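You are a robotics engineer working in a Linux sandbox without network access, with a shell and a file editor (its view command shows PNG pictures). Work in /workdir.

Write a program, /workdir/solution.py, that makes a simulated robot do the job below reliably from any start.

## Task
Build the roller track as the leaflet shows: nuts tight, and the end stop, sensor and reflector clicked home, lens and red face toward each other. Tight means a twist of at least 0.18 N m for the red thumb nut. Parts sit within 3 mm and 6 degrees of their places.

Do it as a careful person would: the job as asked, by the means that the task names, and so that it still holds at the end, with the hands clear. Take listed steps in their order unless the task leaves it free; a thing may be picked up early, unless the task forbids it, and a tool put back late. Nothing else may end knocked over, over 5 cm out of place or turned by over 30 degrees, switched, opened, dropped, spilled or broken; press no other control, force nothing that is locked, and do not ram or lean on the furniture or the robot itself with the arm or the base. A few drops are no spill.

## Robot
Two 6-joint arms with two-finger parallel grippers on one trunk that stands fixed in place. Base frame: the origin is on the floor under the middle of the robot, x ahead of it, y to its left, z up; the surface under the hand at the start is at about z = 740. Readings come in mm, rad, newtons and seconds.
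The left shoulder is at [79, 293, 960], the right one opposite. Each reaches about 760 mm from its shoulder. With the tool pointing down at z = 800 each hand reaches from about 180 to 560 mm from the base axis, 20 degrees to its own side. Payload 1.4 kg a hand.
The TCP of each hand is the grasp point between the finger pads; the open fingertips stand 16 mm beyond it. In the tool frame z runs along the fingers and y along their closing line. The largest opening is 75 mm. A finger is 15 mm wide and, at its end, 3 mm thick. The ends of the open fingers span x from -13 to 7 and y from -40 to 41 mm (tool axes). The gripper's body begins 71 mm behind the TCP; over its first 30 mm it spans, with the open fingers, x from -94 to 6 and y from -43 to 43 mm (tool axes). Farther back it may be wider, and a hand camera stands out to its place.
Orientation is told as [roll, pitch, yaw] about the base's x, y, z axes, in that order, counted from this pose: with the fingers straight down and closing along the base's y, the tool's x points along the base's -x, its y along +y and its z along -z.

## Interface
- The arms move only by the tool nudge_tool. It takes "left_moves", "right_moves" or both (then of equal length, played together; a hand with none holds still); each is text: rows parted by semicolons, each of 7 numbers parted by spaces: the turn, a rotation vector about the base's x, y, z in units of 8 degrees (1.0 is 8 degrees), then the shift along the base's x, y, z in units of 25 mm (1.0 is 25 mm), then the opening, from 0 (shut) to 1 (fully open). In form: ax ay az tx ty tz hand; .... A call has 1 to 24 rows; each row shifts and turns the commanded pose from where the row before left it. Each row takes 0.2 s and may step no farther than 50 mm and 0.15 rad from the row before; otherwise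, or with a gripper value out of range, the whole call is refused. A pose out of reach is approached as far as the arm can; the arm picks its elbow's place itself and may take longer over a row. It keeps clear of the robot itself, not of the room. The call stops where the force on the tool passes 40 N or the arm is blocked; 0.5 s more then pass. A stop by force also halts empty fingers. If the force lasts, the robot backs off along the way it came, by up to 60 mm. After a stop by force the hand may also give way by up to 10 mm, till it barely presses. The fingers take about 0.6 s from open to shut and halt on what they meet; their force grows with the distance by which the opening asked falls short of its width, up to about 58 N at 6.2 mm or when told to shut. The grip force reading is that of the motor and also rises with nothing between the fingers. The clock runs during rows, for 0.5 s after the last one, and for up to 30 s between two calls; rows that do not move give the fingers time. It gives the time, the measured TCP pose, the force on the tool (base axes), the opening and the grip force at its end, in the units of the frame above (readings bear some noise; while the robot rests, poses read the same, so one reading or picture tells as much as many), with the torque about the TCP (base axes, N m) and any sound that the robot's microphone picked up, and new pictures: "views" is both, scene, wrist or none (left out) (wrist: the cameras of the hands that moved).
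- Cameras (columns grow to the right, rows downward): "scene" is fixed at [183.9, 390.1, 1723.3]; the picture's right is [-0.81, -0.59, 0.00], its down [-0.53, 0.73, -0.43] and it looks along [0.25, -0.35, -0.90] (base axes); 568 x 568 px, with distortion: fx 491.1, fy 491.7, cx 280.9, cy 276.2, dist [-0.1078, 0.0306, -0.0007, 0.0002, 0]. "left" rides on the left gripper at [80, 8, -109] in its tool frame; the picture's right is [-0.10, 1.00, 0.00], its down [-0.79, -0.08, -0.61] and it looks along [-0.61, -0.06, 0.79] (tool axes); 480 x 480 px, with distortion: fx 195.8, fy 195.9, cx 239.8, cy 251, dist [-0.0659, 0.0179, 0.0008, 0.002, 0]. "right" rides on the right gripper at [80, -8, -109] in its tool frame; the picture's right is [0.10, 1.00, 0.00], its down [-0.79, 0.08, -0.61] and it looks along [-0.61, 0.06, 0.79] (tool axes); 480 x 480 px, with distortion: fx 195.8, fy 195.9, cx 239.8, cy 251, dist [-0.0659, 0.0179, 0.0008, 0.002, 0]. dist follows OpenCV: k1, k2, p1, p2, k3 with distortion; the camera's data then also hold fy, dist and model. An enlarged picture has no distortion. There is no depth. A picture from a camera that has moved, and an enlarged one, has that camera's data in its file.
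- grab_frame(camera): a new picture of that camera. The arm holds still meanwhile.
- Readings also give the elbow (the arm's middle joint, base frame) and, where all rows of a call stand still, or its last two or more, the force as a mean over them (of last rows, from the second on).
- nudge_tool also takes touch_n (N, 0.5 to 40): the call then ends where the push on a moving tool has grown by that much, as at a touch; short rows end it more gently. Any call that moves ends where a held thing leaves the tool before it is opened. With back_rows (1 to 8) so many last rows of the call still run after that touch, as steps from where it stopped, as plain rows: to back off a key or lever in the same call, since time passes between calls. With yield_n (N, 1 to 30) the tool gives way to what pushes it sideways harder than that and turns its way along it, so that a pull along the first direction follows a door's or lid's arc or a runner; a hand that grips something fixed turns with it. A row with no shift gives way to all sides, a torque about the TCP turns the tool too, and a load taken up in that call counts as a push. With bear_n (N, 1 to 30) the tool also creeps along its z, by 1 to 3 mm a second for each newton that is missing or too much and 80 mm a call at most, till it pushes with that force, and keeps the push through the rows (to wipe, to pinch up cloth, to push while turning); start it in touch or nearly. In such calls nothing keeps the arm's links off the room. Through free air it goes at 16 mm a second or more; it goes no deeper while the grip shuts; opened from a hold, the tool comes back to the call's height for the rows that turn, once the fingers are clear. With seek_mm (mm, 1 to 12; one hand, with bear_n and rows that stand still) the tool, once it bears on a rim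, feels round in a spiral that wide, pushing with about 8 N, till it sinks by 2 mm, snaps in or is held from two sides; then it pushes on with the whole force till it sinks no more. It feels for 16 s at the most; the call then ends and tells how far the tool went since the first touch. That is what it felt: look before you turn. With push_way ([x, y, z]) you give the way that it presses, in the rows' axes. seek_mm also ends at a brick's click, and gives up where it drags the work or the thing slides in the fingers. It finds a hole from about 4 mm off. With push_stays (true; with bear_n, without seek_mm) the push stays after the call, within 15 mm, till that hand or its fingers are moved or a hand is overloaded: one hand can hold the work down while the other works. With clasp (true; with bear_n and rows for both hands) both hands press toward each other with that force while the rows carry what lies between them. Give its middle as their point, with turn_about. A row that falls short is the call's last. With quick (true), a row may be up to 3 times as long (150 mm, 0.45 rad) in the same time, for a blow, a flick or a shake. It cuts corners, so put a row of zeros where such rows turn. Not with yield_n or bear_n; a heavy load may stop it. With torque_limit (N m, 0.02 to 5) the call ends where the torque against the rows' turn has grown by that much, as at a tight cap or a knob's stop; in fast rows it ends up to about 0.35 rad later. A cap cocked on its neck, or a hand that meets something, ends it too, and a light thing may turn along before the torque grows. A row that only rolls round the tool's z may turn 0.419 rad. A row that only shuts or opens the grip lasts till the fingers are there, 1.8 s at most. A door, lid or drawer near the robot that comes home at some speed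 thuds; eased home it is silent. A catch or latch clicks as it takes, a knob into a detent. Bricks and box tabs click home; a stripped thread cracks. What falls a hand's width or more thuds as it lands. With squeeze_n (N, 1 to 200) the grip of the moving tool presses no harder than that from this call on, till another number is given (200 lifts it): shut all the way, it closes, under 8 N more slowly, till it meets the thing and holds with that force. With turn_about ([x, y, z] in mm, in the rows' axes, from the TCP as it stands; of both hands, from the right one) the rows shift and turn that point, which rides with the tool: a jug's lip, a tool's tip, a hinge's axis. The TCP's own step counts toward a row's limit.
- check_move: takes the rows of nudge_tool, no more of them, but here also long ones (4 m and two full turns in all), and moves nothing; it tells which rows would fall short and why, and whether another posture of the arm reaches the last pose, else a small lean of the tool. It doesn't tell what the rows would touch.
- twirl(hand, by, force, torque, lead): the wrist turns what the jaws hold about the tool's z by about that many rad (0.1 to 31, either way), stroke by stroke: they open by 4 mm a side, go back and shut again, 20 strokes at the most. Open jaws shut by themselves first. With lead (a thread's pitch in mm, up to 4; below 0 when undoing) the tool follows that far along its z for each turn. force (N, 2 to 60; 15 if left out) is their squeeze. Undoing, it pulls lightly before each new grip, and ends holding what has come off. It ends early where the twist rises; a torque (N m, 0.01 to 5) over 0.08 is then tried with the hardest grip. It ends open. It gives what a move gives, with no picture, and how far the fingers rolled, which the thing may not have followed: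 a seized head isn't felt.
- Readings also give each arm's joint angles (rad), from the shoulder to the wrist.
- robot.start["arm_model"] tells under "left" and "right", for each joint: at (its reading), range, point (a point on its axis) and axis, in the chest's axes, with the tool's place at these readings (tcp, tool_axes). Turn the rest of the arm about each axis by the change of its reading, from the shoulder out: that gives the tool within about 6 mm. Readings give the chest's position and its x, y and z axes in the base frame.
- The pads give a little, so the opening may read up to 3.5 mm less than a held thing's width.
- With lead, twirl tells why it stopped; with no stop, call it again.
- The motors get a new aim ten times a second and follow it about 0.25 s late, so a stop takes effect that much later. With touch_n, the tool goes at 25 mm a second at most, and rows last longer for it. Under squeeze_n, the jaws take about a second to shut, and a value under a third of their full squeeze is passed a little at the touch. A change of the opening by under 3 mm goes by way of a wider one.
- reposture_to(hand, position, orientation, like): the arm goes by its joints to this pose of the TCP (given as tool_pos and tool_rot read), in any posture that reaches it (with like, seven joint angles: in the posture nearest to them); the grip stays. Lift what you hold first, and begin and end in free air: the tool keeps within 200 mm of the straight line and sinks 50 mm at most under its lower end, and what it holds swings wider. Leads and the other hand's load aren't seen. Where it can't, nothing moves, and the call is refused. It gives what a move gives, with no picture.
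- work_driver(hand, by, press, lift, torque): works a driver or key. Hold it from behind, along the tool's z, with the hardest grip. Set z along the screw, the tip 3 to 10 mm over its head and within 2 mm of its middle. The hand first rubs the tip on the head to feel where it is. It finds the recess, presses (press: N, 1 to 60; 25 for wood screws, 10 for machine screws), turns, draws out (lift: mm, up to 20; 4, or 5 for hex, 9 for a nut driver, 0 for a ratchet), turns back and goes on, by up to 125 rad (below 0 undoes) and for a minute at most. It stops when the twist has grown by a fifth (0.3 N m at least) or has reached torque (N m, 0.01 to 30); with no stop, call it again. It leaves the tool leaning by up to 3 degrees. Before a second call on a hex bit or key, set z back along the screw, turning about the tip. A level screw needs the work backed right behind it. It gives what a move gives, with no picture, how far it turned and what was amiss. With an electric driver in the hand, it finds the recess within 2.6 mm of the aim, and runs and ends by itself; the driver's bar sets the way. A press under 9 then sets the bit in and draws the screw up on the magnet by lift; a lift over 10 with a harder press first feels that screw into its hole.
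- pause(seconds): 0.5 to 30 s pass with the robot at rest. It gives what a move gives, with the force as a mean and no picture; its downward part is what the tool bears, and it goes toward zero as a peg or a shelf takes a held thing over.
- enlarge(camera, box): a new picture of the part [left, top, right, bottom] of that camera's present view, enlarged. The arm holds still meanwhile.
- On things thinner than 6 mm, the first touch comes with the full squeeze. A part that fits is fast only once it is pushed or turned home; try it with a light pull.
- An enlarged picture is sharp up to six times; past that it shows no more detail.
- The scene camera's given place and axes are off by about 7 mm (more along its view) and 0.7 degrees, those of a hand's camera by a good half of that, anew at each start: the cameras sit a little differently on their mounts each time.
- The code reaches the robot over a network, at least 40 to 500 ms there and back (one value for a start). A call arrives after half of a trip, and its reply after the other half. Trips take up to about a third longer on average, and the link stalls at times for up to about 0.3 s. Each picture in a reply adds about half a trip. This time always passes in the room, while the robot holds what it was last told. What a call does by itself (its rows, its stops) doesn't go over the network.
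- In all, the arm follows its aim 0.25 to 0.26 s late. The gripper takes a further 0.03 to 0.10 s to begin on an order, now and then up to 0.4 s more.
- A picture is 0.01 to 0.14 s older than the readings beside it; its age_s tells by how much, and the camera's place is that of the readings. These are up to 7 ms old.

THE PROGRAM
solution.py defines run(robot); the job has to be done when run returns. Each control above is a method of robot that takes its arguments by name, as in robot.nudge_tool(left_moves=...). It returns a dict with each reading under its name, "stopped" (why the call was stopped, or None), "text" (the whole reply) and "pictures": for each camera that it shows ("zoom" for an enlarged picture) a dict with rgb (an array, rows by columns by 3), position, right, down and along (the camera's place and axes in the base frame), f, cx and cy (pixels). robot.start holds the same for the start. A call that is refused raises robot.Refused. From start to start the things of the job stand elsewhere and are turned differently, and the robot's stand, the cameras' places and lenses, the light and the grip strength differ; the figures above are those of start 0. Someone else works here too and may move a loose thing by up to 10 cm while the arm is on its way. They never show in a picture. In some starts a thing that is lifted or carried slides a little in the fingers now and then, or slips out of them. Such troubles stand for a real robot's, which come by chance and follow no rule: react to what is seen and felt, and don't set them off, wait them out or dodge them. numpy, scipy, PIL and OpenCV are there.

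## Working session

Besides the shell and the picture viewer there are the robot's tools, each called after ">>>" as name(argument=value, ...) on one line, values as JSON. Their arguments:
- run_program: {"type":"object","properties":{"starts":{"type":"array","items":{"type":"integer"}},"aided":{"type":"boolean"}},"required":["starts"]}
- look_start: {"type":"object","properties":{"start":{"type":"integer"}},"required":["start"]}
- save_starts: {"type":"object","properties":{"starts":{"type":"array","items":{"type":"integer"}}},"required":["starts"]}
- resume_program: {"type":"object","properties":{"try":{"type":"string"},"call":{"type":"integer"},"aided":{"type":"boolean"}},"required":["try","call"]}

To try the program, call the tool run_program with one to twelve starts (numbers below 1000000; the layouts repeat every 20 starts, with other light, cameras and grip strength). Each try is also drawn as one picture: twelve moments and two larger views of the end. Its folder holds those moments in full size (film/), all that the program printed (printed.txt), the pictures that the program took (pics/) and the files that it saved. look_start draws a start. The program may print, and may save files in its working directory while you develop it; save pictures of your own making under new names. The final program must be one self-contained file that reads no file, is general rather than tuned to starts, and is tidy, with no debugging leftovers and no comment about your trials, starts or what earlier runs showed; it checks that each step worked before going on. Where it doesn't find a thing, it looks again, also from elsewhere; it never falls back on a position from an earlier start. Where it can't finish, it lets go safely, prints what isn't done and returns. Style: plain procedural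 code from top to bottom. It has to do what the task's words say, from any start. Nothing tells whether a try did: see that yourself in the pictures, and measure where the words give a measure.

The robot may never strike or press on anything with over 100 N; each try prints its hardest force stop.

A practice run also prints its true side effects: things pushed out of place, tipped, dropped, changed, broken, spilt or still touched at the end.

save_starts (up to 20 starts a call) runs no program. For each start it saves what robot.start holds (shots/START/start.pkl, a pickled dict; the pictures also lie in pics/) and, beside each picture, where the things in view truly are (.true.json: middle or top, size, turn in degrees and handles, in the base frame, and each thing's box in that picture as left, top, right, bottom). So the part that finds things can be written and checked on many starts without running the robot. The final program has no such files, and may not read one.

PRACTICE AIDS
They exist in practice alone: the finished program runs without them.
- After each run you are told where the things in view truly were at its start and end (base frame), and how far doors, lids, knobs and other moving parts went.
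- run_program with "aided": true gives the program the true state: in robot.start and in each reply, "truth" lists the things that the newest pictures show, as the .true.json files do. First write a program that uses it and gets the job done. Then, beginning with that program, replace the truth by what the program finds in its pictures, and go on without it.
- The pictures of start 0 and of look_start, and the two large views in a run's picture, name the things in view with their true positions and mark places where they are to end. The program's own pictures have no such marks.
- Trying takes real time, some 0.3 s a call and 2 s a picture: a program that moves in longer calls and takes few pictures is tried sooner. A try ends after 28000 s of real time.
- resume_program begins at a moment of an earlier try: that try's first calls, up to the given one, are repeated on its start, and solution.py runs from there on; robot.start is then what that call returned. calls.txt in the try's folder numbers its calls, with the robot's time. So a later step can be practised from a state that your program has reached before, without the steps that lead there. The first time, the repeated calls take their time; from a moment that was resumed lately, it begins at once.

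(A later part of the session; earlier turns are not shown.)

```bash
cd /workdir && cat src/a_head.py src/b_kin.py src/c_models.py
```

```text
"""Builds the roller track that the leaflet shows, with two soft arms and their hand cameras.

Lengths are in mm and poses are 4 x 4 matrices in the base frame.  Parts are measured by fitting
edge models to pictures; every fit also refines a model of the arms' errors.
"""
import re
from functools import lru_cache
from itertools import product

import cv2
import numpy as np
from scipy.linalg import eigh
from scipy.spatial import ConvexHull, distance_matrix
from scipy.spatial.transform import Rotation

TABLE = 740.0
HANDS = ('left', 'right')
SIDE = {'left': 1, 'right': -1}
UP = np.array([0.0, 0.0, 1.0])


# ---------------------------------------------------------------- geometry

def shift(x=0.0, y=0.0, z=0.0):
    T = np.eye(4)
    T[:3, 3] = x, y, z
    return T


def spin(axis, angle):
    T = np.eye(4)
    j, k = (axis + 1) % 3, (axis + 2) % 3
    T[j, j] = T[k, k] = np.cos(angle)
    T[k, j] = np.sin(angle)
    T[j, k] = -T[k, j]
    return T


def rot_x(degrees):
    return spin(0, np.radians(degrees))


def rot_y(degrees):
    return spin(1, np.radians(degrees))


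def rot_z(degrees):
    return spin(2, np.radians(degrees))


def inverse(T):
    out = np.eye(4)
    out[:3, :3] = T[:3, :3].T
    out[:3, 3] = -T[:3, :3].T @ T[:3, 3]
    return out


def apply(T, points):
    return np.asarray(points, float) @ T[:3, :3].T + T[:3, 3]


def nudged(T, d):
    """T shifted by d[:3] and turned about its own origin by d[3:], both in the outer axes."""
    out = np.eye(4)
    out[:3, :3] = cv2.Rodrigues(np.array(d[3:6], float))[0] @ T[:3, :3]
    out[:3, 3] = T[:3, 3] + d[:3]
    return out


def gap(A, B):
    """The d with nudged(B, d) == A."""
    return np.r_[A[:3, 3] - B[:3, 3], Rotation.from_matrix(A[:3, :3] @ B[:3, :3].T).as_rotvec()]


def unit(v):
    return v / np.maximum(np.linalg.norm(v, axis=-1, keepdims=True), 1e-9)


def yaw_of(T):
    return np.degrees(np.arctan2(T[1, 0], T[0, 0]))


# ---------------------------------------------------------------- arm kinematics

JOINT_LOW = np.array([-2.583, -1.536, 0.26, -1.536, 0.035, -2.059])
JOINT_HIGH = np.array([3.019, 2.059, 3.054, 1.536, 3.107, 2.059])
TOOL_DOWN = rot_y(180)


def chain(hand, q):
    """The tool's pose, and a point on each joint's axis with that axis."""
    s = -SIDE[hand]
    links = ((shift(60, 300 * SIDE[hand], 960), 2, s, 0), (shift(20, 0, 0), 1, 1, 0), (shift(0, 0, 264), 1, 1, 0),
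             (shift(-60, 0, 245), 1, 1, 0), (shift(0, 0, 74), 0, s, np.pi / 2), (np.eye(4), 2, s, 0))
    T, points, axes = np.eye(4), [], []
    for (link, axis, sign, zero), angle in zip(links, q):
        T = T @ link @ spin(axis, sign * (angle - zero))
        points.append(T[:3, 3])
        axes.append(sign * T[:3, axis])
    return T @ shift(44, 0, 166.3), np.array(points), np.array(axes)


def forward(hand, q):
    return chain(hand, q)[0]


def jacobian(hand, q):
    T, points, axes = chain(hand, q)
    return T, np.vstack([np.cross(axes, T[:3, 3] - points).T, axes.T])


def joints_for(hand, T):
    """Joint angles for a tool pose or a stack of them; the arm is stretched toward one out of reach."""
    s = -SIDE[hand]
    x, y, z, place = (T[..., :3, k] for k in range(4))
    wrist = place - 44 * x - 166.3 * z - (60, 300 * SIDE[hand], 960)
    heading = np.arctan2(wrist[..., 1], wrist[..., 0])
    cos, sin = np.cos(heading), np.sin(heading)
    pitch = np.arctan2(cos * z[..., 0] + sin * z[..., 1], -z[..., 2])
    yaw = np.arcsin(np.clip(cos * z[..., 1] - sin * z[..., 0], -1, 1))
    unrolled = -np.stack([np.cos(pitch) * cos, np.cos(pitch) * sin, np.sin(pitch)], -1)
    roll = np.arctan2(-(unrolled * y).sum(-1), (unrolled * x).sum(-1))
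    out, up = np.hypot(wrist[..., 0], wrist[..., 1]) - 20 - 74 * np.sin(pitch), wrist[..., 2] + 74 * np.cos(pitch)
    fore, bent = np.hypot(60, 245), np.arctan2(60, 245)
    elbow = np.arccos(np.clip((out ** 2 + up ** 2 - 264 ** 2 - fore ** 2) / (2 * 264 * fore), -1, 1))
    shoulder = np.arctan2(out, up) - np.arctan2(fore * np.sin(elbow), 264 + fore * np.cos(elbow))
    return np.stack([s * heading, shoulder, elbow + bent, np.pi - pitch - shoulder - elbow - bent, np.pi / 2 - s * yaw, s * roll], -1)


# ---------------------------------------------------------------- models of the things

MARK, GREEN, GREY, BLACK, BLUE, YELLOW, RED, ORANGE, WOOD, NOTHING, HAND = range(11)


def new_model():
    return {'solids': [], 'points': np.zeros((0, 3)), 'tangents': np.zeros((0, 3)), 'tubes': [], 'colours': set()}


def add_line(model, a, b, margin=0.7):
    a, b = np.array(a, float), np.array(b, float)
    length = np.linalg.norm(b - a)
    along = np.linspace(margin, length - margin, max(int(length - 2 * margin) + 1, 1))
    model['points'] = np.vstack([model['points'], a + along[:, None] * (b - a) / length])
    model['tangents'] = np.vstack([model['tangents'], np.tile((b - a) / length, (len(along), 1))])


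def add_ring(model, centre, axis, radius):
    u = unit(np.cross(axis, [0.3, 0.5, 0.8]))
    v = np.cross(axis, u)
    angle = np.linspace(0, 2 * np.pi, int(max(24, 6 * radius)), endpoint=False)[:, None]
    model['points'] = np.vstack([model['points'], centre + radius * (np.cos(angle) * u + np.sin(angle) * v)])
    model['tangents'] = np.vstack([model['tangents'], np.cos(angle) * v - np.sin(angle) * u])


def add_hull(model, corners, colour, side_colour=None):
    corners = np.array(corners, float)
    planes = np.unique(np.round(ConvexHull(corners).equations, 5), axis=0)
    colours = np.where(np.abs(planes[:, 2]) < 0.5, side_colour or colour, colour)
    centre = corners.mean(0)
    model['colours'].add(colour)
    model['solids'].append({'planes': planes, 'colours': colours, 'centre': centre, 'corners': corners,
                            'reach': np.linalg.norm(corners - centre, axis=1).max()})


def add_box(model, xs, ys, zs, colour, edges='all', side_colour=None):
    add_hull(model, [(x, y, z) for x in xs for y in ys for z in zs], colour, side_colour)
    ring = [(xs[0], ys[0]), (xs[1], ys[0]), (xs[1], ys[1]), (xs[0], ys[1])]
    for a, b in zip(ring, ring[1:] + ring[:1]):
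        if edges:
            add_line(model, (*a, zs[1]), (*b, zs[1]))
        if edges == 'all':
            add_line(model, (*a, zs[0]), (*b, zs[0]))
            add_line(model, (*a, zs[0]), (*a, zs[1]))


def add_tube(model, a, b, radius, colour, rings=(0, 1), sides=True):
    a, b = np.array(a, float), np.array(b, float)
    axis, half = unit(b - a), np.linalg.norm(b - a) / 2
    model['colours'].add(colour)
    model['solids'].append({'axis': axis, 'half': half, 'radius': radius, 'colour': colour, 'centre': (a + b) / 2,
                            'reach': np.hypot(half, radius)})
    for end in rings:
        add_ring(model, (a, b)[end], axis, radius)
    if sides:
        model['tubes'].append((a, b, radius))


def both(half, middle=0.0):
    return middle - half, middle + half


def add_hole(model, x, z, radius):
    add_tube(model, (x, 0, z - 1), (x, 0, z + 0.05), radius, MARK, rings=(1,), sides=False)


# In the plate's frame x runs toward the end stop and y away from the label; z starts at the table.
PLATE_TOP, STUD_TOP, SOCKET_TOP = 12.0, 70.0, 24.5
RAIL_HEIGHT, STRIP_HEIGHT, NUT_HEIGHT = 34.0, 12.0, 15.0
STUD_X, STUD_Y = 125.0, 62.0
NOTCHES = 32.0 * np.arange(-3, 4)
CRADLE_NOTCHES = 36.0 * np.arange(-3, 4)
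SOCKET_X, SOCKET_Y, SLOT_X = 64.0, 94.0, 156.0


def plate_model():
    model = new_model()
    add_box(model, both(169.6), both(107.5), (0, PLATE_TOP), GREY, edges='top', side_colour=GREEN)
    add_box(model, (-110.2, 9.8), (-100.7, -82.8), (PLATE_TOP, PLATE_TOP + 0.1), MARK, edges='top')
    add_box(model, both(8.75, SLOT_X), both(29.55), (PLATE_TOP, SOCKET_TOP), BLACK)
    for side in (-1, 1):
        add_box(model, both(10.7, SOCKET_X), both(10.7, side * SOCKET_Y), (PLATE_TOP, SOCKET_TOP), BLACK)
        for x in both(STUD_X):
            add_tube(model, (x, side * STUD_Y, PLATE_TOP), (x, side * STUD_Y, STUD_TOP - 0.7), 2.8, GREY)
    return model


def rail_model():
    model, top = new_model(), RAIL_HEIGHT
    add_box(model, both(140), both(8), (0, 25), BLUE, edges=None)
    ends = [[(-140, 0), (-140, top)]]
    for x in NOTCHES:
        ends += [[(x - 5, top), (x - 3.1, top - 2.3), (x - 3.1, 25)], [(x + 3.1, 25), (x + 3.1, top - 2.3), (x + 5, top)]]
    ends.append([(140, top), (140, 0)])
    for start, end in zip(ends[::2], ends[1::2]):
        add_hull(model, [(x, y, z) for x, z in start + end for y in both(8)], BLUE)
    profile = sum(ends, [])
    for (x, z), (next_x, next_z) in zip(profile, profile[1:] + profile[:1]):
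        add_line(model, (x, -8, z), (x, 8, z))
        for y in both(8):
            add_line(model, (x, y, z), (next_x, y, next_z))
    for x in both(STUD_X):
        add_hole(model, x, top, 3.6)
    return model


def strip_model():
    model = new_model()
    add_box(model, both(140), both(8), (0, STRIP_HEIGHT), YELLOW)
    for x in both(STUD_X):
        add_hole(model, x, STRIP_HEIGHT, 3.7)
    return model


def roller_model(colour):
    model = new_model()
    add_tube(model, (-51.7, 0, 0), (51.7, 0, 0), 9, colour, sides=colour != GREY)    # steel mirrors what is beside it
    for side in (-1, 1):
        add_tube(model, (side * 51.7, 0, 0), (side * 67, 0, 0), 2.5, GREY, rings=(1,))
    return model


def nut_model():
    model = new_model()
    add_tube(model, (0, 0, 4), (0, 0, NUT_HEIGHT), 12.7, RED)
    add_hole(model, 0, NUT_HEIGHT, 3.2)
    return model


def stop_model():
    model = new_model()
    add_box(model, both(25), both(4), (0, 60), BLACK)
    return model


def sensor_model():
    """The lens looks along +x, and so points the black triangle on top."""
    model = new_model()
    add_box(model, both(5.5), both(5.5), (0, 51), BLACK)
    add_box(model, (-12, 10), both(9.6), (51, 77.5), YELLOW)
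    add_tube(model, (10, 0, 64), (12, 0, 64), 4.5, MARK, rings=(1,), sides=False)
    add_hull(model, [(x, y, z) for x, y in ((6, 0), (-8, -5.5), (-8, 5.5)) for z in (77, 77.6)], BLACK)
    return model


def reflector_model():
    """The red face looks along +x."""
    model = new_model()
    add_box(model, both(5.5), both(5.5), (0, 51), BLACK)
    add_box(model, (-4.7, 5.3), both(11.4), (51, 80), BLACK)
    add_box(model, (5.3, 6), both(10.4), (52, 79.3), RED)
    return model


def cradle_model():
    model = new_model()
    add_box(model, both(128), both(62), (0, 4), WOOD, edges=None)
    cuts = np.r_[-128, np.add.outer(CRADLE_NOTCHES, both(3.6)).ravel(), 128]
    for ys in ((-62, -56), (56, 62)):
        add_box(model, both(128), ys, (4, 17.5), WOOD, edges=None)
        for xs in zip(cuts[::2], cuts[1::2]):
            add_box(model, xs, ys, (17.5, 23.3), WOOD, edges='top')
    return model


def holder_model():
    model = new_model()
    add_box(model, both(95), both(35), (0, 6), WOOD, edges='top', side_colour=GREEN)
    for xs, ys in ((both(9, 65), both(30)), (both(11, -5), both(11)), (both(11, -70), both(11))):
        add_box(model, xs, ys, (6, 14.4), WOOD, edges='top')
    return model


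def table_model(outline):
    model = new_model()
    add_hull(model, [(x, y, z) for x, y in outline for z in (-30, 0)], GREEN)
    return model


@lru_cache(maxsize=32)
def finger_model(opening):
    """The true outline of both fingers, in the tool's frame."""
    model = new_model()
    cuts = ((16, 5.7, -5.3, 0, 2.73), (0, 6.4, -19, 0, 5.03), (-12.6, 7.1, -28.9, 0.5, 6.77), (-45, 7.1, -54.4, 1.5, 20.2))
    for side in (-1, 1):
        rings = [[(x, side * (opening / 2 + y), z) for x, y in ((front, inner), (front, outer), (back, inner), (back, inner + 2))]
                 for z, front, back, inner, outer in cuts]
        for low, high in zip(rings, rings[1:]):
            add_hull(model, low + high, BLACK)
            for a, b in zip(low[:3], high):
                add_line(model, a, b, 0.27)
        for b in rings[0][1:3]:
            add_line(model, rings[0][0], b, 0.27)
    return model


@lru_cache(maxsize=32)
def gripper_model(opening):
    """All of the hand that can run into things."""
    model = new_model()
    model.update(solids=list(finger_model(opening)['solids']), points=finger_model(opening)['points'])
    for side in (-1, 1):
        add_box(model, (-72, 7), sorted((side * opening / 2, side * (opening / 2 + 20))), (-71, -45), BLACK)
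    add_box(model, (-94, 7), both(46), (-101, -71), BLACK)
    add_box(model, (-80, 70), both(30), (-190, -101), BLACK)
    add_box(model, both(15, 80), both(22), both(15, -109), BLACK)
    return model


@lru_cache(maxsize=32)
def hand_model(opening):
    """A generous outline of the hand, which tells what it hides."""
    model = new_model()
    for side in (-1, 1):
        corners = ((8, -1.5, 18.5), (8, 5, 18.5), (-8, -1.5, 18.5), (-8, 5, 18.5), (9, -1.5, -71), (9, 27, -50),
                   (9, 27, -71), (-80, -1.5, -71), (-80, 12, -71))
        add_hull(model, [(x, side * (opening / 2 + y), z) for x, y, z in corners], HAND)
    add_box(model, (-96, 10), both(56), (-105, -60), HAND, edges=None)
    add_tube(model, (-44, 0, -105), (-44, 0, -200), 36, HAND, rings=(), sides=False)
    return model
```

```bash
cd /workdir && cat src/f_motion.py src/g_survey.py
```

```text
# ---------------------------------------------------------------- moving

STICTION = np.array([5, 14, 10, 7, 8, 8]) * 1e-3
STIFFNESS = np.array([80, 80, 80, 10, 10, 10]) * 1e3
SCATTER = np.array([25, 40, 40, 30, 25, 30]) * 1e-4
JOINT_STEP = np.array([0.09, 0.08, 0.09, 0.12, 0.12, 0.4])
TRAVEL_HEIGHT = 125.0


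class Trouble(Exception):
    """A step did not work out."""


def tool_pose(position, heading=0.0, pitch=0.0, roll=0.0):
    """Fingers down, then leaning forward by pitch, with forward turned to heading."""
    return shift(*position) @ rot_z(heading) @ rot_y(-pitch) @ rot_z(roll) @ TOOL_DOWN


def strain(hand, T):
    """How awkward a tool pose (or each of a stack) is for an arm: about 0 to 3, infinite where out of reach."""
    q = joints_for(hand, T) - arms[hand]['offsets']
    base, elbow, yaw = q[..., 0], q[..., 2], q[..., 4]
    spare = np.minimum(q - JOINT_LOW, JOINT_HIGH - q)[..., [1, 3, 4, 5]].min(-1)
    off_trunk = T[..., 0, 3] - 190 * T[..., 0, 2] - 235 + 0.6 * np.maximum(T[..., 2, 3] - 790, 0)
    cost = 2 * ramp(elbow, 1.1, 0.45) ** 2 + ramp(elbow, 2.2, 2.8) + ramp(spare, 0.3, 0.06) + 0.3 * np.abs(yaw - np.pi / 2)
    cost = cost + ramp(base, 0.7, 1.25) + ramp(off_trunk, 35, 0)
    return np.where((elbow < 0.45) | (elbow > 2.8) | (spare < 0.06) | (np.abs(base) > 1.25) | (off_trunk < 0), np.inf, cost)


def toward_shoulder(hand, T):
    return unit(np.array([60, 300 * SIDE[hand], T[2, 3]]) - T[:3, 3])


def raised(hand, T, height):
    """The tool pose T lifted, and drawn in or leant as far as the arm's reach demands."""
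    back = toward_shoulder(hand, T)
    for step in range(30):
        for lean in (0, 0.01 * step):
            pose = nudged(T, np.r_[height * UP + 5 * step * back, lean * np.cross(UP, back)])
            if strain(hand, pose) < 2.6 + 0.05 * step:
                return pose
    raise Trouble('there is no way up from here')


def line(hand, start, goal):
    """Joint angles along a straight line of the tool."""
    d = gap(goal, start)
    count = int(np.linalg.norm(d[:3]) / 8 + np.linalg.norm(d[3:]) / 0.05) + 1
    return [joints_for(hand, nudged(start, d * k / count)) for k in range(1, count + 1)]


def paced(hand, path, speed, rate):
    """The path from the present joints on, cut into rows that the arm can follow; speed and rate are in mm and rad a row."""
    corners = np.array([true_joints(hand), *path])
    fine = np.vstack([np.linspace(a, b, int(np.abs(b - a).max() / 0.03) + 1, endpoint=False)
                      for a, b in zip(corners, corners[1:])] + [corners[-1]])
    poses = [forward(hand, q) for q in fine]
    steps = np.array([gap(b, a) for a, b in zip(poses, poses[1:])])
    slow = np.where(fine[1:, 2] < 0.9, 0.6, 1)
    cost = np.max([np.linalg.norm(steps[:, :3], axis=1) / speed, np.linalg.norm(steps[:, 3:], axis=1) / rate,
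                   np.abs(np.diff(fine, axis=0) / JOINT_STEP).max(1) / slow], axis=0)
    clock = np.r_[0, np.cumsum(cost + 1e-9)]
    count = int(clock[-1]) + 1 + (clock[-1] > 0.5) + (clock[-1] > 3)
    shares = np.minimum(np.minimum(np.arange(1, count + 1) * 0.5, np.arange(count, 0, -1) * 0.4), 1)
    times = np.cumsum(shares) / shares.sum() * clock[-1]
    return np.stack([np.interp(times, clock, fine[:, j]) for j in range(6)], 1)


def weight_lead(hand, q):
    return arms[hand]['weight'] * jacobian(hand, q)[1][2] / STIFFNESS


def aims_for(hand, rows, push):
    """The commands that take the true joints through these rows, against stiction and backlash, and build up a push."""
    arm, aims = arms[hand], []
    moved_to, aim = true_joints(hand), arm['aim'] - arm['push']
    for k, q in enumerate(rows, 1):
        moving = np.abs(q - moved_to) > 0.0006
        arm['way'] = np.where(moving, np.sign(q - moved_to), 0 if arm['loaded'] else arm['way'])
        fresh = q - arm['offsets'] - arm['wobble'] + arm['sag'] + weight_lead(hand, q)
        fresh += np.where(moving, arm['way'] * (arm['stick'] + arm['backlash']), arm['play'] * arm['backlash'])
        aim = np.where(moving | arm['loaded'], fresh, aim)
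        moved_to, arm['loaded'] = np.where(moving, q, moved_to), False
        aims.append(aim + arm['push'] + (push - arm['push']) * k / len(rows))
    arm['push'] = push
    return aims


def rows_for(hand, aims, opening=None, quick=False):
    arm, rows = arms[hand], []
    opening = arm['opening'] if opening is None else opening
    for aim in aims:
        aim = np.clip(aim, JOINT_LOW + [0, 0, 0.12, 0, 0, 0], JOINT_HIGH)
        d = gap(forward(hand, aim), forward(hand, arm['aim']))
        parts = int(max(np.linalg.norm(d[:3]) / 49, np.linalg.norm(d[3:]) / (0.44 if quick else 0.148))) + 1
        rows += [np.r_[np.degrees(d[3:]) / 8 / parts, d[:3] / 25 / parts, opening / 75]] * parts
        arm['aim'] = aim
    return rows


def lose_aim(hand):
    """The robot has shifted its command by itself, to about where the tool is."""
    arms[hand].update(aim=arms[hand]['read'], push=np.zeros(6), astray=True)


def restate_aim(hand):
    """Gives the command outright, which rows cannot do."""
    q = arms[hand]['aim']
    T = forward(hand, q) @ TOOL_DOWN
    try:
        reply = take_readings(session['robot'].reposture_to(hand=hand, position=T[:3, 3].tolist(), like=np.insert(q, 2, 0).tolist(),
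                                                            orientation=Rotation.from_matrix(T[:3, :3]).as_euler('xyz').tolist()))
    except session['robot'].Refused:
        return
    arms[hand]['astray'] = False
    if reply['stopped']:
        lose_aim(hand)


def take_back(hand, rows):
    """These rows were not played after all."""
    T = forward(hand, arms[hand]['aim'])
    for row in rows[::-1]:
        T = nudged(T, -np.r_[25 * row[3:6], np.radians(8 * row[:3])])
    arms[hand].update(aim=joints_for(hand, T), astray=True, loaded=True)


def play(rows, **options):
    """Sends rows for one hand or both."""
    count = max(len(r) for r in rows.values())
    rows = {hand: r + [np.r_[np.zeros(6), r[-1][6]]] * (count - len(r)) for hand, r in rows.items()}
    for first in range(0, count, 24):
        texts = {hand + '_moves': ';'.join(' '.join(f'{v:.5f}' for v in row) for row in r[first:first + 24])
                 for hand, r in rows.items()}
        try:
            reply = take_readings(session['robot'].nudge_tool(**texts, **options))
        except session['robot'].Refused as refusal:
            for hand in rows:
                take_back(hand, rows[hand][first:])
            raise Trouble(f'a move was refused: {refusal}') from None
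        short = re.search(r'out of reach.*?row (\d+)', reply['text'])
        for hand in rows:
            arms[hand]['opening'] = 75 * rows[hand][0][6]
            if reply['stopped']:
                lose_aim(hand)
            elif short:
                take_back(hand, rows[hand][first + int(short[1]) - 1:])
        if short or reply['stopped']:
            raise Trouble('the arm did not get there: ' + (reply['stopped'] or short[0]))


def learn_lag(hand, before, goal):
    """Learns from an arrival in free air how far each joint stays behind its command."""
    arm = arms[hand]
    if arm['astray']:
        restate_aim(hand)
        return
    short = np.clip(goal - true_joints(hand), -0.015, 0.015) * (np.abs(goal - before) > 0.0006)
    arm['sag'] = arm['sag'] + (0.25 + 0.4 * ramp(np.abs(goal - before).sum(), 0.1, 1)) * short
    arm['stick'] = np.clip(arm['stick'] + 0.15 * short * arm['way'], 0.3 * STICTION, 2.5 * STICTION)


def follow(paths, speed=36, opening=None, pushes=None, rate=0.11):
    """Takes hands along joint paths.  Where they touch something, pushes gives what each joint is to lead by."""
    rows, before, quick = {}, {}, rate > 0.14
    for hand, path in paths.items():
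        before[hand] = true_joints(hand)
        aims = aims_for(hand, paced(hand, path, speed, rate), pushes[hand] if pushes else np.zeros(6))
        rows[hand] = rows_for(hand, aims + aims[-1:], opening, quick)
        arms[hand]['loaded'] = bool(pushes)
    play(rows, **({'quick': True} if quick else {}))
    for hand, path in paths.items():
        note('arrive', hand, before[hand], path[-1], pushes)
        if not pushes:
            learn_lag(hand, before[hand], path[-1])


def push_for(hand, force, point=None):
    """What the joints have to lead by for the tool to push with this force at a point."""
    T, J = jacobian(hand, true_joints(hand))
    lever = np.zeros(3) if point is None else point - T[:3, 3]
    return J.T @ np.r_[force, np.cross(lever, force)] / STIFFNESS


def slide(hand, goal, speed=12, force=None, point=None):
    follow({hand: line(hand, where(hand), goal)}, speed, pushes=None if force is None else {hand: push_for(hand, force, point)})


def settle(hand, goal, points, tolerance, upright=0.4, tries=4):
    """Brings points that ride on the tool to where the tool pose goal has them.  Tells whether they are there.

    A joint that breaks loose overshoots a little, so as few joints are moved as will do."""
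    weights = np.r_[1, 1, upright, 25, 25, 25]
    for attempt in range(tries + 1):
        q = true_joints(hand)
        T, J = jacobian(hand, q)
        misses = np.array([weights * gap(goal @ shift(*point), T @ shift(*point)) for point in points])
        close = np.linalg.norm(misses, axis=1).max() < tolerance
        if close or attempt == tries:
            return close
        slopes, best = np.vstack([weights[:, None] * carried(J, T, T @ shift(*point)) for point in points]), np.inf
        for chosen in list(product((0, 1), repeat=6))[1:]:
            A = slopes * chosen
            step = np.linalg.solve(A.T @ A + 100 * np.eye(6), A.T @ misses.ravel())
            expected = np.sum((misses.ravel() - A @ step) ** 2) + np.sum((A * SCATTER) ** 2)
            if expected < best and np.abs(step) @ chosen > 0.0007:
                best, aim = expected, q + step
        follow({hand: [aim]}, 12)


def relax(hands):
    follow({hand: [true_joints(hand)] for hand in hands}, pushes={hand: np.zeros(6) for hand in hands})


def set_fingers(openings, **options):
    play({hand: rows_for(hand, [arms[hand]['aim']] * 2, opening) for hand, opening in openings.items()}, **options)


def out_of(T, length):
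    """The tool pose T drawn upward in the plane of the pads."""
    return shift(*length * unit(UP - T[2, 1] * T[:3, 1])) @ T


def at_travel_height(hand, T):
    points = [(0, 0, 18), (95, 0, -94), (95, 0, -124)]
    if arms[hand]['holds']:
        points = np.vstack([points, apply(relative(arms[hand]['holds'], hand), frames[arms[hand]['holds']]['model']['points'])])
    return raised(hand, T, max(0, TABLE + TRAVEL_HEIGHT - apply(T, points)[:, 2].min()))


def route(hand, goal):
    """A path to a tool pose: straight if that is close by, else up, across and down."""
    now = where(hand)
    d = gap(goal, now)
    if np.linalg.norm(d[:2]) < 25 and np.abs(joints_for(hand, goal) - true_joints(hand))[4:].max() < 0.25:
        return line(hand, now, goal)
    top = at_travel_height(hand, goal)
    return line(hand, now, at_travel_height(hand, now)) + [joints_for(hand, top)] + line(hand, top, goal)


def rest_pose(hand):
    return tool_pose((300, 450 * SIDE[hand], 960), 20 * SIDE[hand], 10)


def stand_aside(hand):
    if np.linalg.norm(gap(rest_pose(hand), where(hand))[:3]) > 40:
        follow({hand: route(hand, rest_pose(hand))})


def other(hand):
    return HANDS[hand == 'left']


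def skeleton(hand, q):
    """Points along an arm and through its hand."""
    T, joints = chain(hand, q)[:2]
    corners = np.vstack([joints[2:5], apply(T, [(-44, 0, -90), (0, 0, 0), (80, 0, -109)])])
    return np.vstack([np.linspace(a, b, 7) for a, b in zip(corners, corners[1:])])


def travel(hand, goal, opening=None):
    stand_aside(other(hand))
    follow({hand: route(hand, goal)}, opening=opening)


# ---------------------------------------------------------------- finding things

MAP_X, MAP_Y, MAP_CELL = np.arange(240, 1000, 2.5), np.arange(-760, 760, 2.5), 2.5
SURVEY = ((372, 270, 1075, 0, 20, 0), (400, 190, 980, -40, 5, -25), (450, 170, 920, -5, 30, -50), (350, 180, 930, -25, 30, 25),
          (480, 290, 960, -25, 0, -70), (460, 380, 980, -10, 25, 30), (380, 440, 990, 5, 15, -15))


# For each kind: the colours and the height of its top, that top's size, and the turns to try.
KINDS = {'plate': ((GREY,), 12, (339, 215), (0, 180)),
         'holder': ((WOOD,), 6, (190, 70), (0, 180)),
         'cradle': ((WOOD, ORANGE, GREY), 20, (256, 124), (0,)),
         'rail': ((BLUE,), 22, (280, 18), (0,)),
         'strip': ((YELLOW,), 8, (280, 17), (0,)),
         'nut': ((RED,), 10, (24, 24), (0,)),
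         'steel': ((GREY,), 9, (104, 16), (0,)),
         'orange': ((ORANGE,), 9, (104, 18), (0,)),
         'stop': ((BLACK,), 50, (50, 10), (0,)),
         'reflector': ((BLACK, RED), 66, (23, 12), (0, 180)),
         'sensor': ((YELLOW,), 66, (22, 22), (0, 30, 60))}
ROLLERS = ('steel', 'orange')
MODELS = {'plate': plate_model(), 'holder': holder_model(), 'cradle': cradle_model(), 'rail': rail_model(),
          'strip': strip_model(), 'nut': nut_model(), 'sensor': sensor_model(), 'stop': stop_model(),
          'reflector': reflector_model(), 'steel': roller_model(GREY), 'orange': roller_model(ORANGE)}
LOOSE = ('rail 1', 'rail 2', 'strip 1', 'strip 2', 'sensor', 'nut 1', 'nut 2', 'nut 3', 'nut 4')


def kind_of(name):
    return name.split()[0]


def riders(name):
    return [thing for thing in things() if frames[thing]['parent'] == name]


def unhidden(view):
    """A mask of the pixels that no arm hides."""
    if 'unhidden' not in view:
        grid = np.stack(np.meshgrid(*(np.arange(2, size, 5) for size in view['size'])), -1)
        hidden = cast_rays(rays(view, grid).reshape(-1, 3), view['bodies'])[3].reshape(grid.shape[:2]) >= 0
        view['unhidden'] = cv2.resize(1 - cv2.dilate(hidden.astype(np.uint8), np.ones((3, 3))), tuple(view['size'].tolist()))
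    return view['unhidden']


def unexplained(view, colours):
    """A mask of the pixels that show neither an arm nor a known thing of these colours."""
    mask = unhidden(view).copy()
    for thing in things():
        pixels = pixels_of(view, thing, frames[thing]['model']['points'][::3])
        sought = frames[thing]['parent'] in ('cradle', 'holder') and not frames[frames[thing]['parent']]['model']
        if len(pixels) and frames[thing]['model']['colours'] & set(colours) and not sought:
            outline = cv2.convexHull(np.round(pixels).astype(np.int32))
            cv2.fillConvexPoly(mask, outline, 0)
            cv2.polylines(mask, [outline], True, 0, 5)
    return mask.astype(np.float32)


def top_view(views, colours, height):
    """A map of how much the views agree to see these colours at a height above the table."""
    cells = np.stack([*np.meshgrid(MAP_X[::4], MAP_Y[::4], indexing='ij'), np.zeros((len(MAP_X) // 4, len(MAP_Y) // 4))], -1)
    cells += (1.5 * MAP_CELL, 1.5 * MAP_CELL, where('table')[2, 3] + height)
    total, weights = 0, 0
    for view in views:
        camera = where(view['frame'])
        seen = apply(inverse(camera), cells)
        pixels = project(view, seen)
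        usable = inside(view, pixels, 2) & (seen[..., 2] > 0.4 * np.linalg.norm(seen, axis=2))
        sharpness = ((camera[2, 3] - cells[..., 2]) / (seen ** 2).sum(2) * 300) ** 2
        weight = cv2.erode(usable.astype(np.uint8), np.ones((3, 3))) * np.minimum(sharpness, 0.6)
        weight, pixels = (cv2.resize(a.astype(np.float32), None, fx=4, fy=4) for a in (weight, pixels))
        weight = weight * lookup(unexplained(view, colours), pixels)
        total = total + weight * lookup(view['maps'][list(colours)].max(0), pixels)
        weights = weights + weight
    return total / (weights + 0.02)


def map_cells(T, length, width):
    """The cells of the map within a rectangle round the pose T."""
    x, y = MAP_X[:, None] - T[0, 3], MAP_Y[None] - T[1, 3]
    return (np.abs(x * T[0, 0] + y * T[1, 0]) < length / 2) & (np.abs(x * T[0, 1] + y * T[1, 1]) < width / 2)


def best_rectangle(image, length, width, rim):
    """The score and pose of the rectangle that is fullest inside and emptiest round its rim."""
    best = 0.0, np.eye(4)
    half = int(np.hypot(length / 2 + rim, width / 2 + rim) / MAP_CELL) + 1
    x, y = MAP_CELL * np.mgrid[-half:half + 1, -half:half + 1]
    for yaw in np.arange(0, 180, 3 if length > 5 * width else 6 if length > width else 180):
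        c, s = rot_z(yaw)[:2, 0]
        outside = np.maximum(np.abs(x * c + y * s) - length / 2, np.abs(y * c - x * s) - width / 2)
        core, ring = ramp(outside, 1.5, -1.5), (outside > 2) & (outside < rim)
        score = cv2.filter2D(image, -1, (core / core.sum() - ring / ring.sum()).astype(np.float32), borderType=cv2.BORDER_CONSTANT)
        i, j = np.unravel_index(score.argmax(), score.shape)
        if score[i, j] > best[0]:
            best = score[i, j], shift(MAP_X[i], MAP_Y[j]) @ rot_z(yaw)
    return best


def best_views(views, name, count):
    """Those views that show a thing largest."""
    points, sizes = frames[name]['model']['points'][::5], []
    for view in views:
        pixels = pixels_of(view, name, points)
        pixels = pixels[inside(view, pixels)]
        shown = lookup(unhidden(view), pixels[None]).sum() / len(points) if len(pixels) else 0
        eye = where(view['frame'])[:3, 3] - where(name)[:3, 3]
        sizes.append(shown * eye[2] / (eye @ eye))
    return [views[k] for k in np.argsort(sizes)[::-1][:count] if sizes[k] > max(sizes) / count]


def agreement(views, names):
    """How much of the things' outlines their best views confirm."""
    fits = [try_fit(view, name) for name in names for view in best_views(views, name, 3)]
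    return sum(fit['share'] * fit['count'] for fit in fits) / (5 + sum(fit['count'] for fit in fits))


def lay(name, pose):
    """Enters a thing as lying on the table, roughly at this pose."""
    put(name, 'table', pose, LYING, MODELS[kind_of(name)])
    if name == 'plate':
        doubt(name, (15, 15, 0, 0, 0, 0.06))
    if name == 'sensor':
        doubt(name, (0, 0, 3, 0, 0, 0.2))
    if name == 'holder' and 'stop' not in frames:
        put('stop', name, shift(65, 0, 6) @ rot_z(90), (0.5, 0.5, 0.3, 0.02, 0.02, 0.02), MODELS['stop'])
        put('reflector', name, shift(-70, 0, 6) @ rot_z(-90), (0.5, 0.5, 0.3, 0.02, 0.02, 0.04), MODELS['reflector'])


def find(name, views, near=None):
    """Looks for a thing on the table, anywhere or near a place, and measures it in the views."""
    colours, height, (length, width), turns = KINDS[kind_of(name)]
    if name in frames:
        frames[name]['model'] = None
    image = top_view(views, colours, height)
    if near is not None:
        image *= map_cells(near, length + 260, length + 260)
    note('map', name, image)
    for _ in range(3):
        score, pose = best_rectangle(image, length, width, 8 + width / 6)
        if score < 0.15:
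            break
        pose, scores = shift(0, 0, height * (kind_of(name) in ROLLERS)) @ pose, []
        for turn in turns:
            lay(name, pose @ rot_z(turn))
            scores.append(agreement(views, [name] + riders(name)))
        note('candidate', name, score, pose, scores)
        if max(scores) > 0.5:
            lay(name, pose @ rot_z(turns[np.argmax(scores)]))
            for thing in [name] + riders(name):
                for view in best_views(views, thing, 14 if thing == 'plate' else 6):
                    measure(view, thing, view['frame'])
            return True
        frames[name]['model'] = None
        image *= ~map_cells(pose, length, width + 10)
    return False


def find_rollers(views):
    """Tells the rollers in the cradle by their colour."""
    orange = top_view(views, (ORANGE,), 22)
    poses = [shift(x, 0, 20.3) @ rot_z(90) for x in CRADLE_NOTCHES]
    order = np.argsort([-orange[map_cells(where('cradle') @ pose, 80, 10)].mean() for pose in poses])
    names = ['orange 1', 'orange 2'] + [f'steel {k}' for k in range(1, 6)]
    for name, notch in zip(names, order):
        put(name, 'cradle', poses[notch], (0.6, 2, 0.2, 0.003, 0.001, 0.01), MODELS[kind_of(name)])
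    for name in names:
        for view in best_views(views, name, 2):
            measure(view, name, view['frame'])


def find_table(views):
    green = cv2.morphologyEx((top_view(views, (GREEN,), 0) > 0.6).astype(np.uint8), cv2.MORPH_OPEN, np.ones((7, 7)))
    outline = max(cv2.findContours(green, cv2.RETR_EXTERNAL, cv2.CHAIN_APPROX_SIMPLE)[0], key=cv2.contourArea)
    frames['table']['model'] = table_model(cv2.boxPoints(cv2.minAreaRect(outline))[:, ::-1] * MAP_CELL + (MAP_X[0], MAP_Y[0]))


def survey(hands=HANDS, aside=0):
    """Views of the whole table."""
    views = []
    for x, y, z, heading, pitch, roll in SURVEY:
        follow({hand: route(hand, tool_pose((x - aside, (y + aside) * SIDE[hand], z), heading * SIDE[hand], pitch + aside / 3,
                                            roll * SIDE[hand])) for hand in hands})
        views += [snap(hand) for hand in hands]
    return views


def find_everything():
    for aside in (0, 30):
        views = survey(HANDS, aside)
        for view in views[:4]:
            measure_fingers(view)
        if 'plate' in things() or find('plate', views):
            find_table(views)
            for name in ('holder', 'cradle') + LOOSE:
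                if name not in things() and find(name, views) and name == 'cradle':
                    find_rollers(views)
        missing = [name for name in ('plate', 'holder', 'cradle') + LOOSE if name not in things()]
        if not missing:
            return
    raise Trouble('not found: ' + ', '.join(missing))
```

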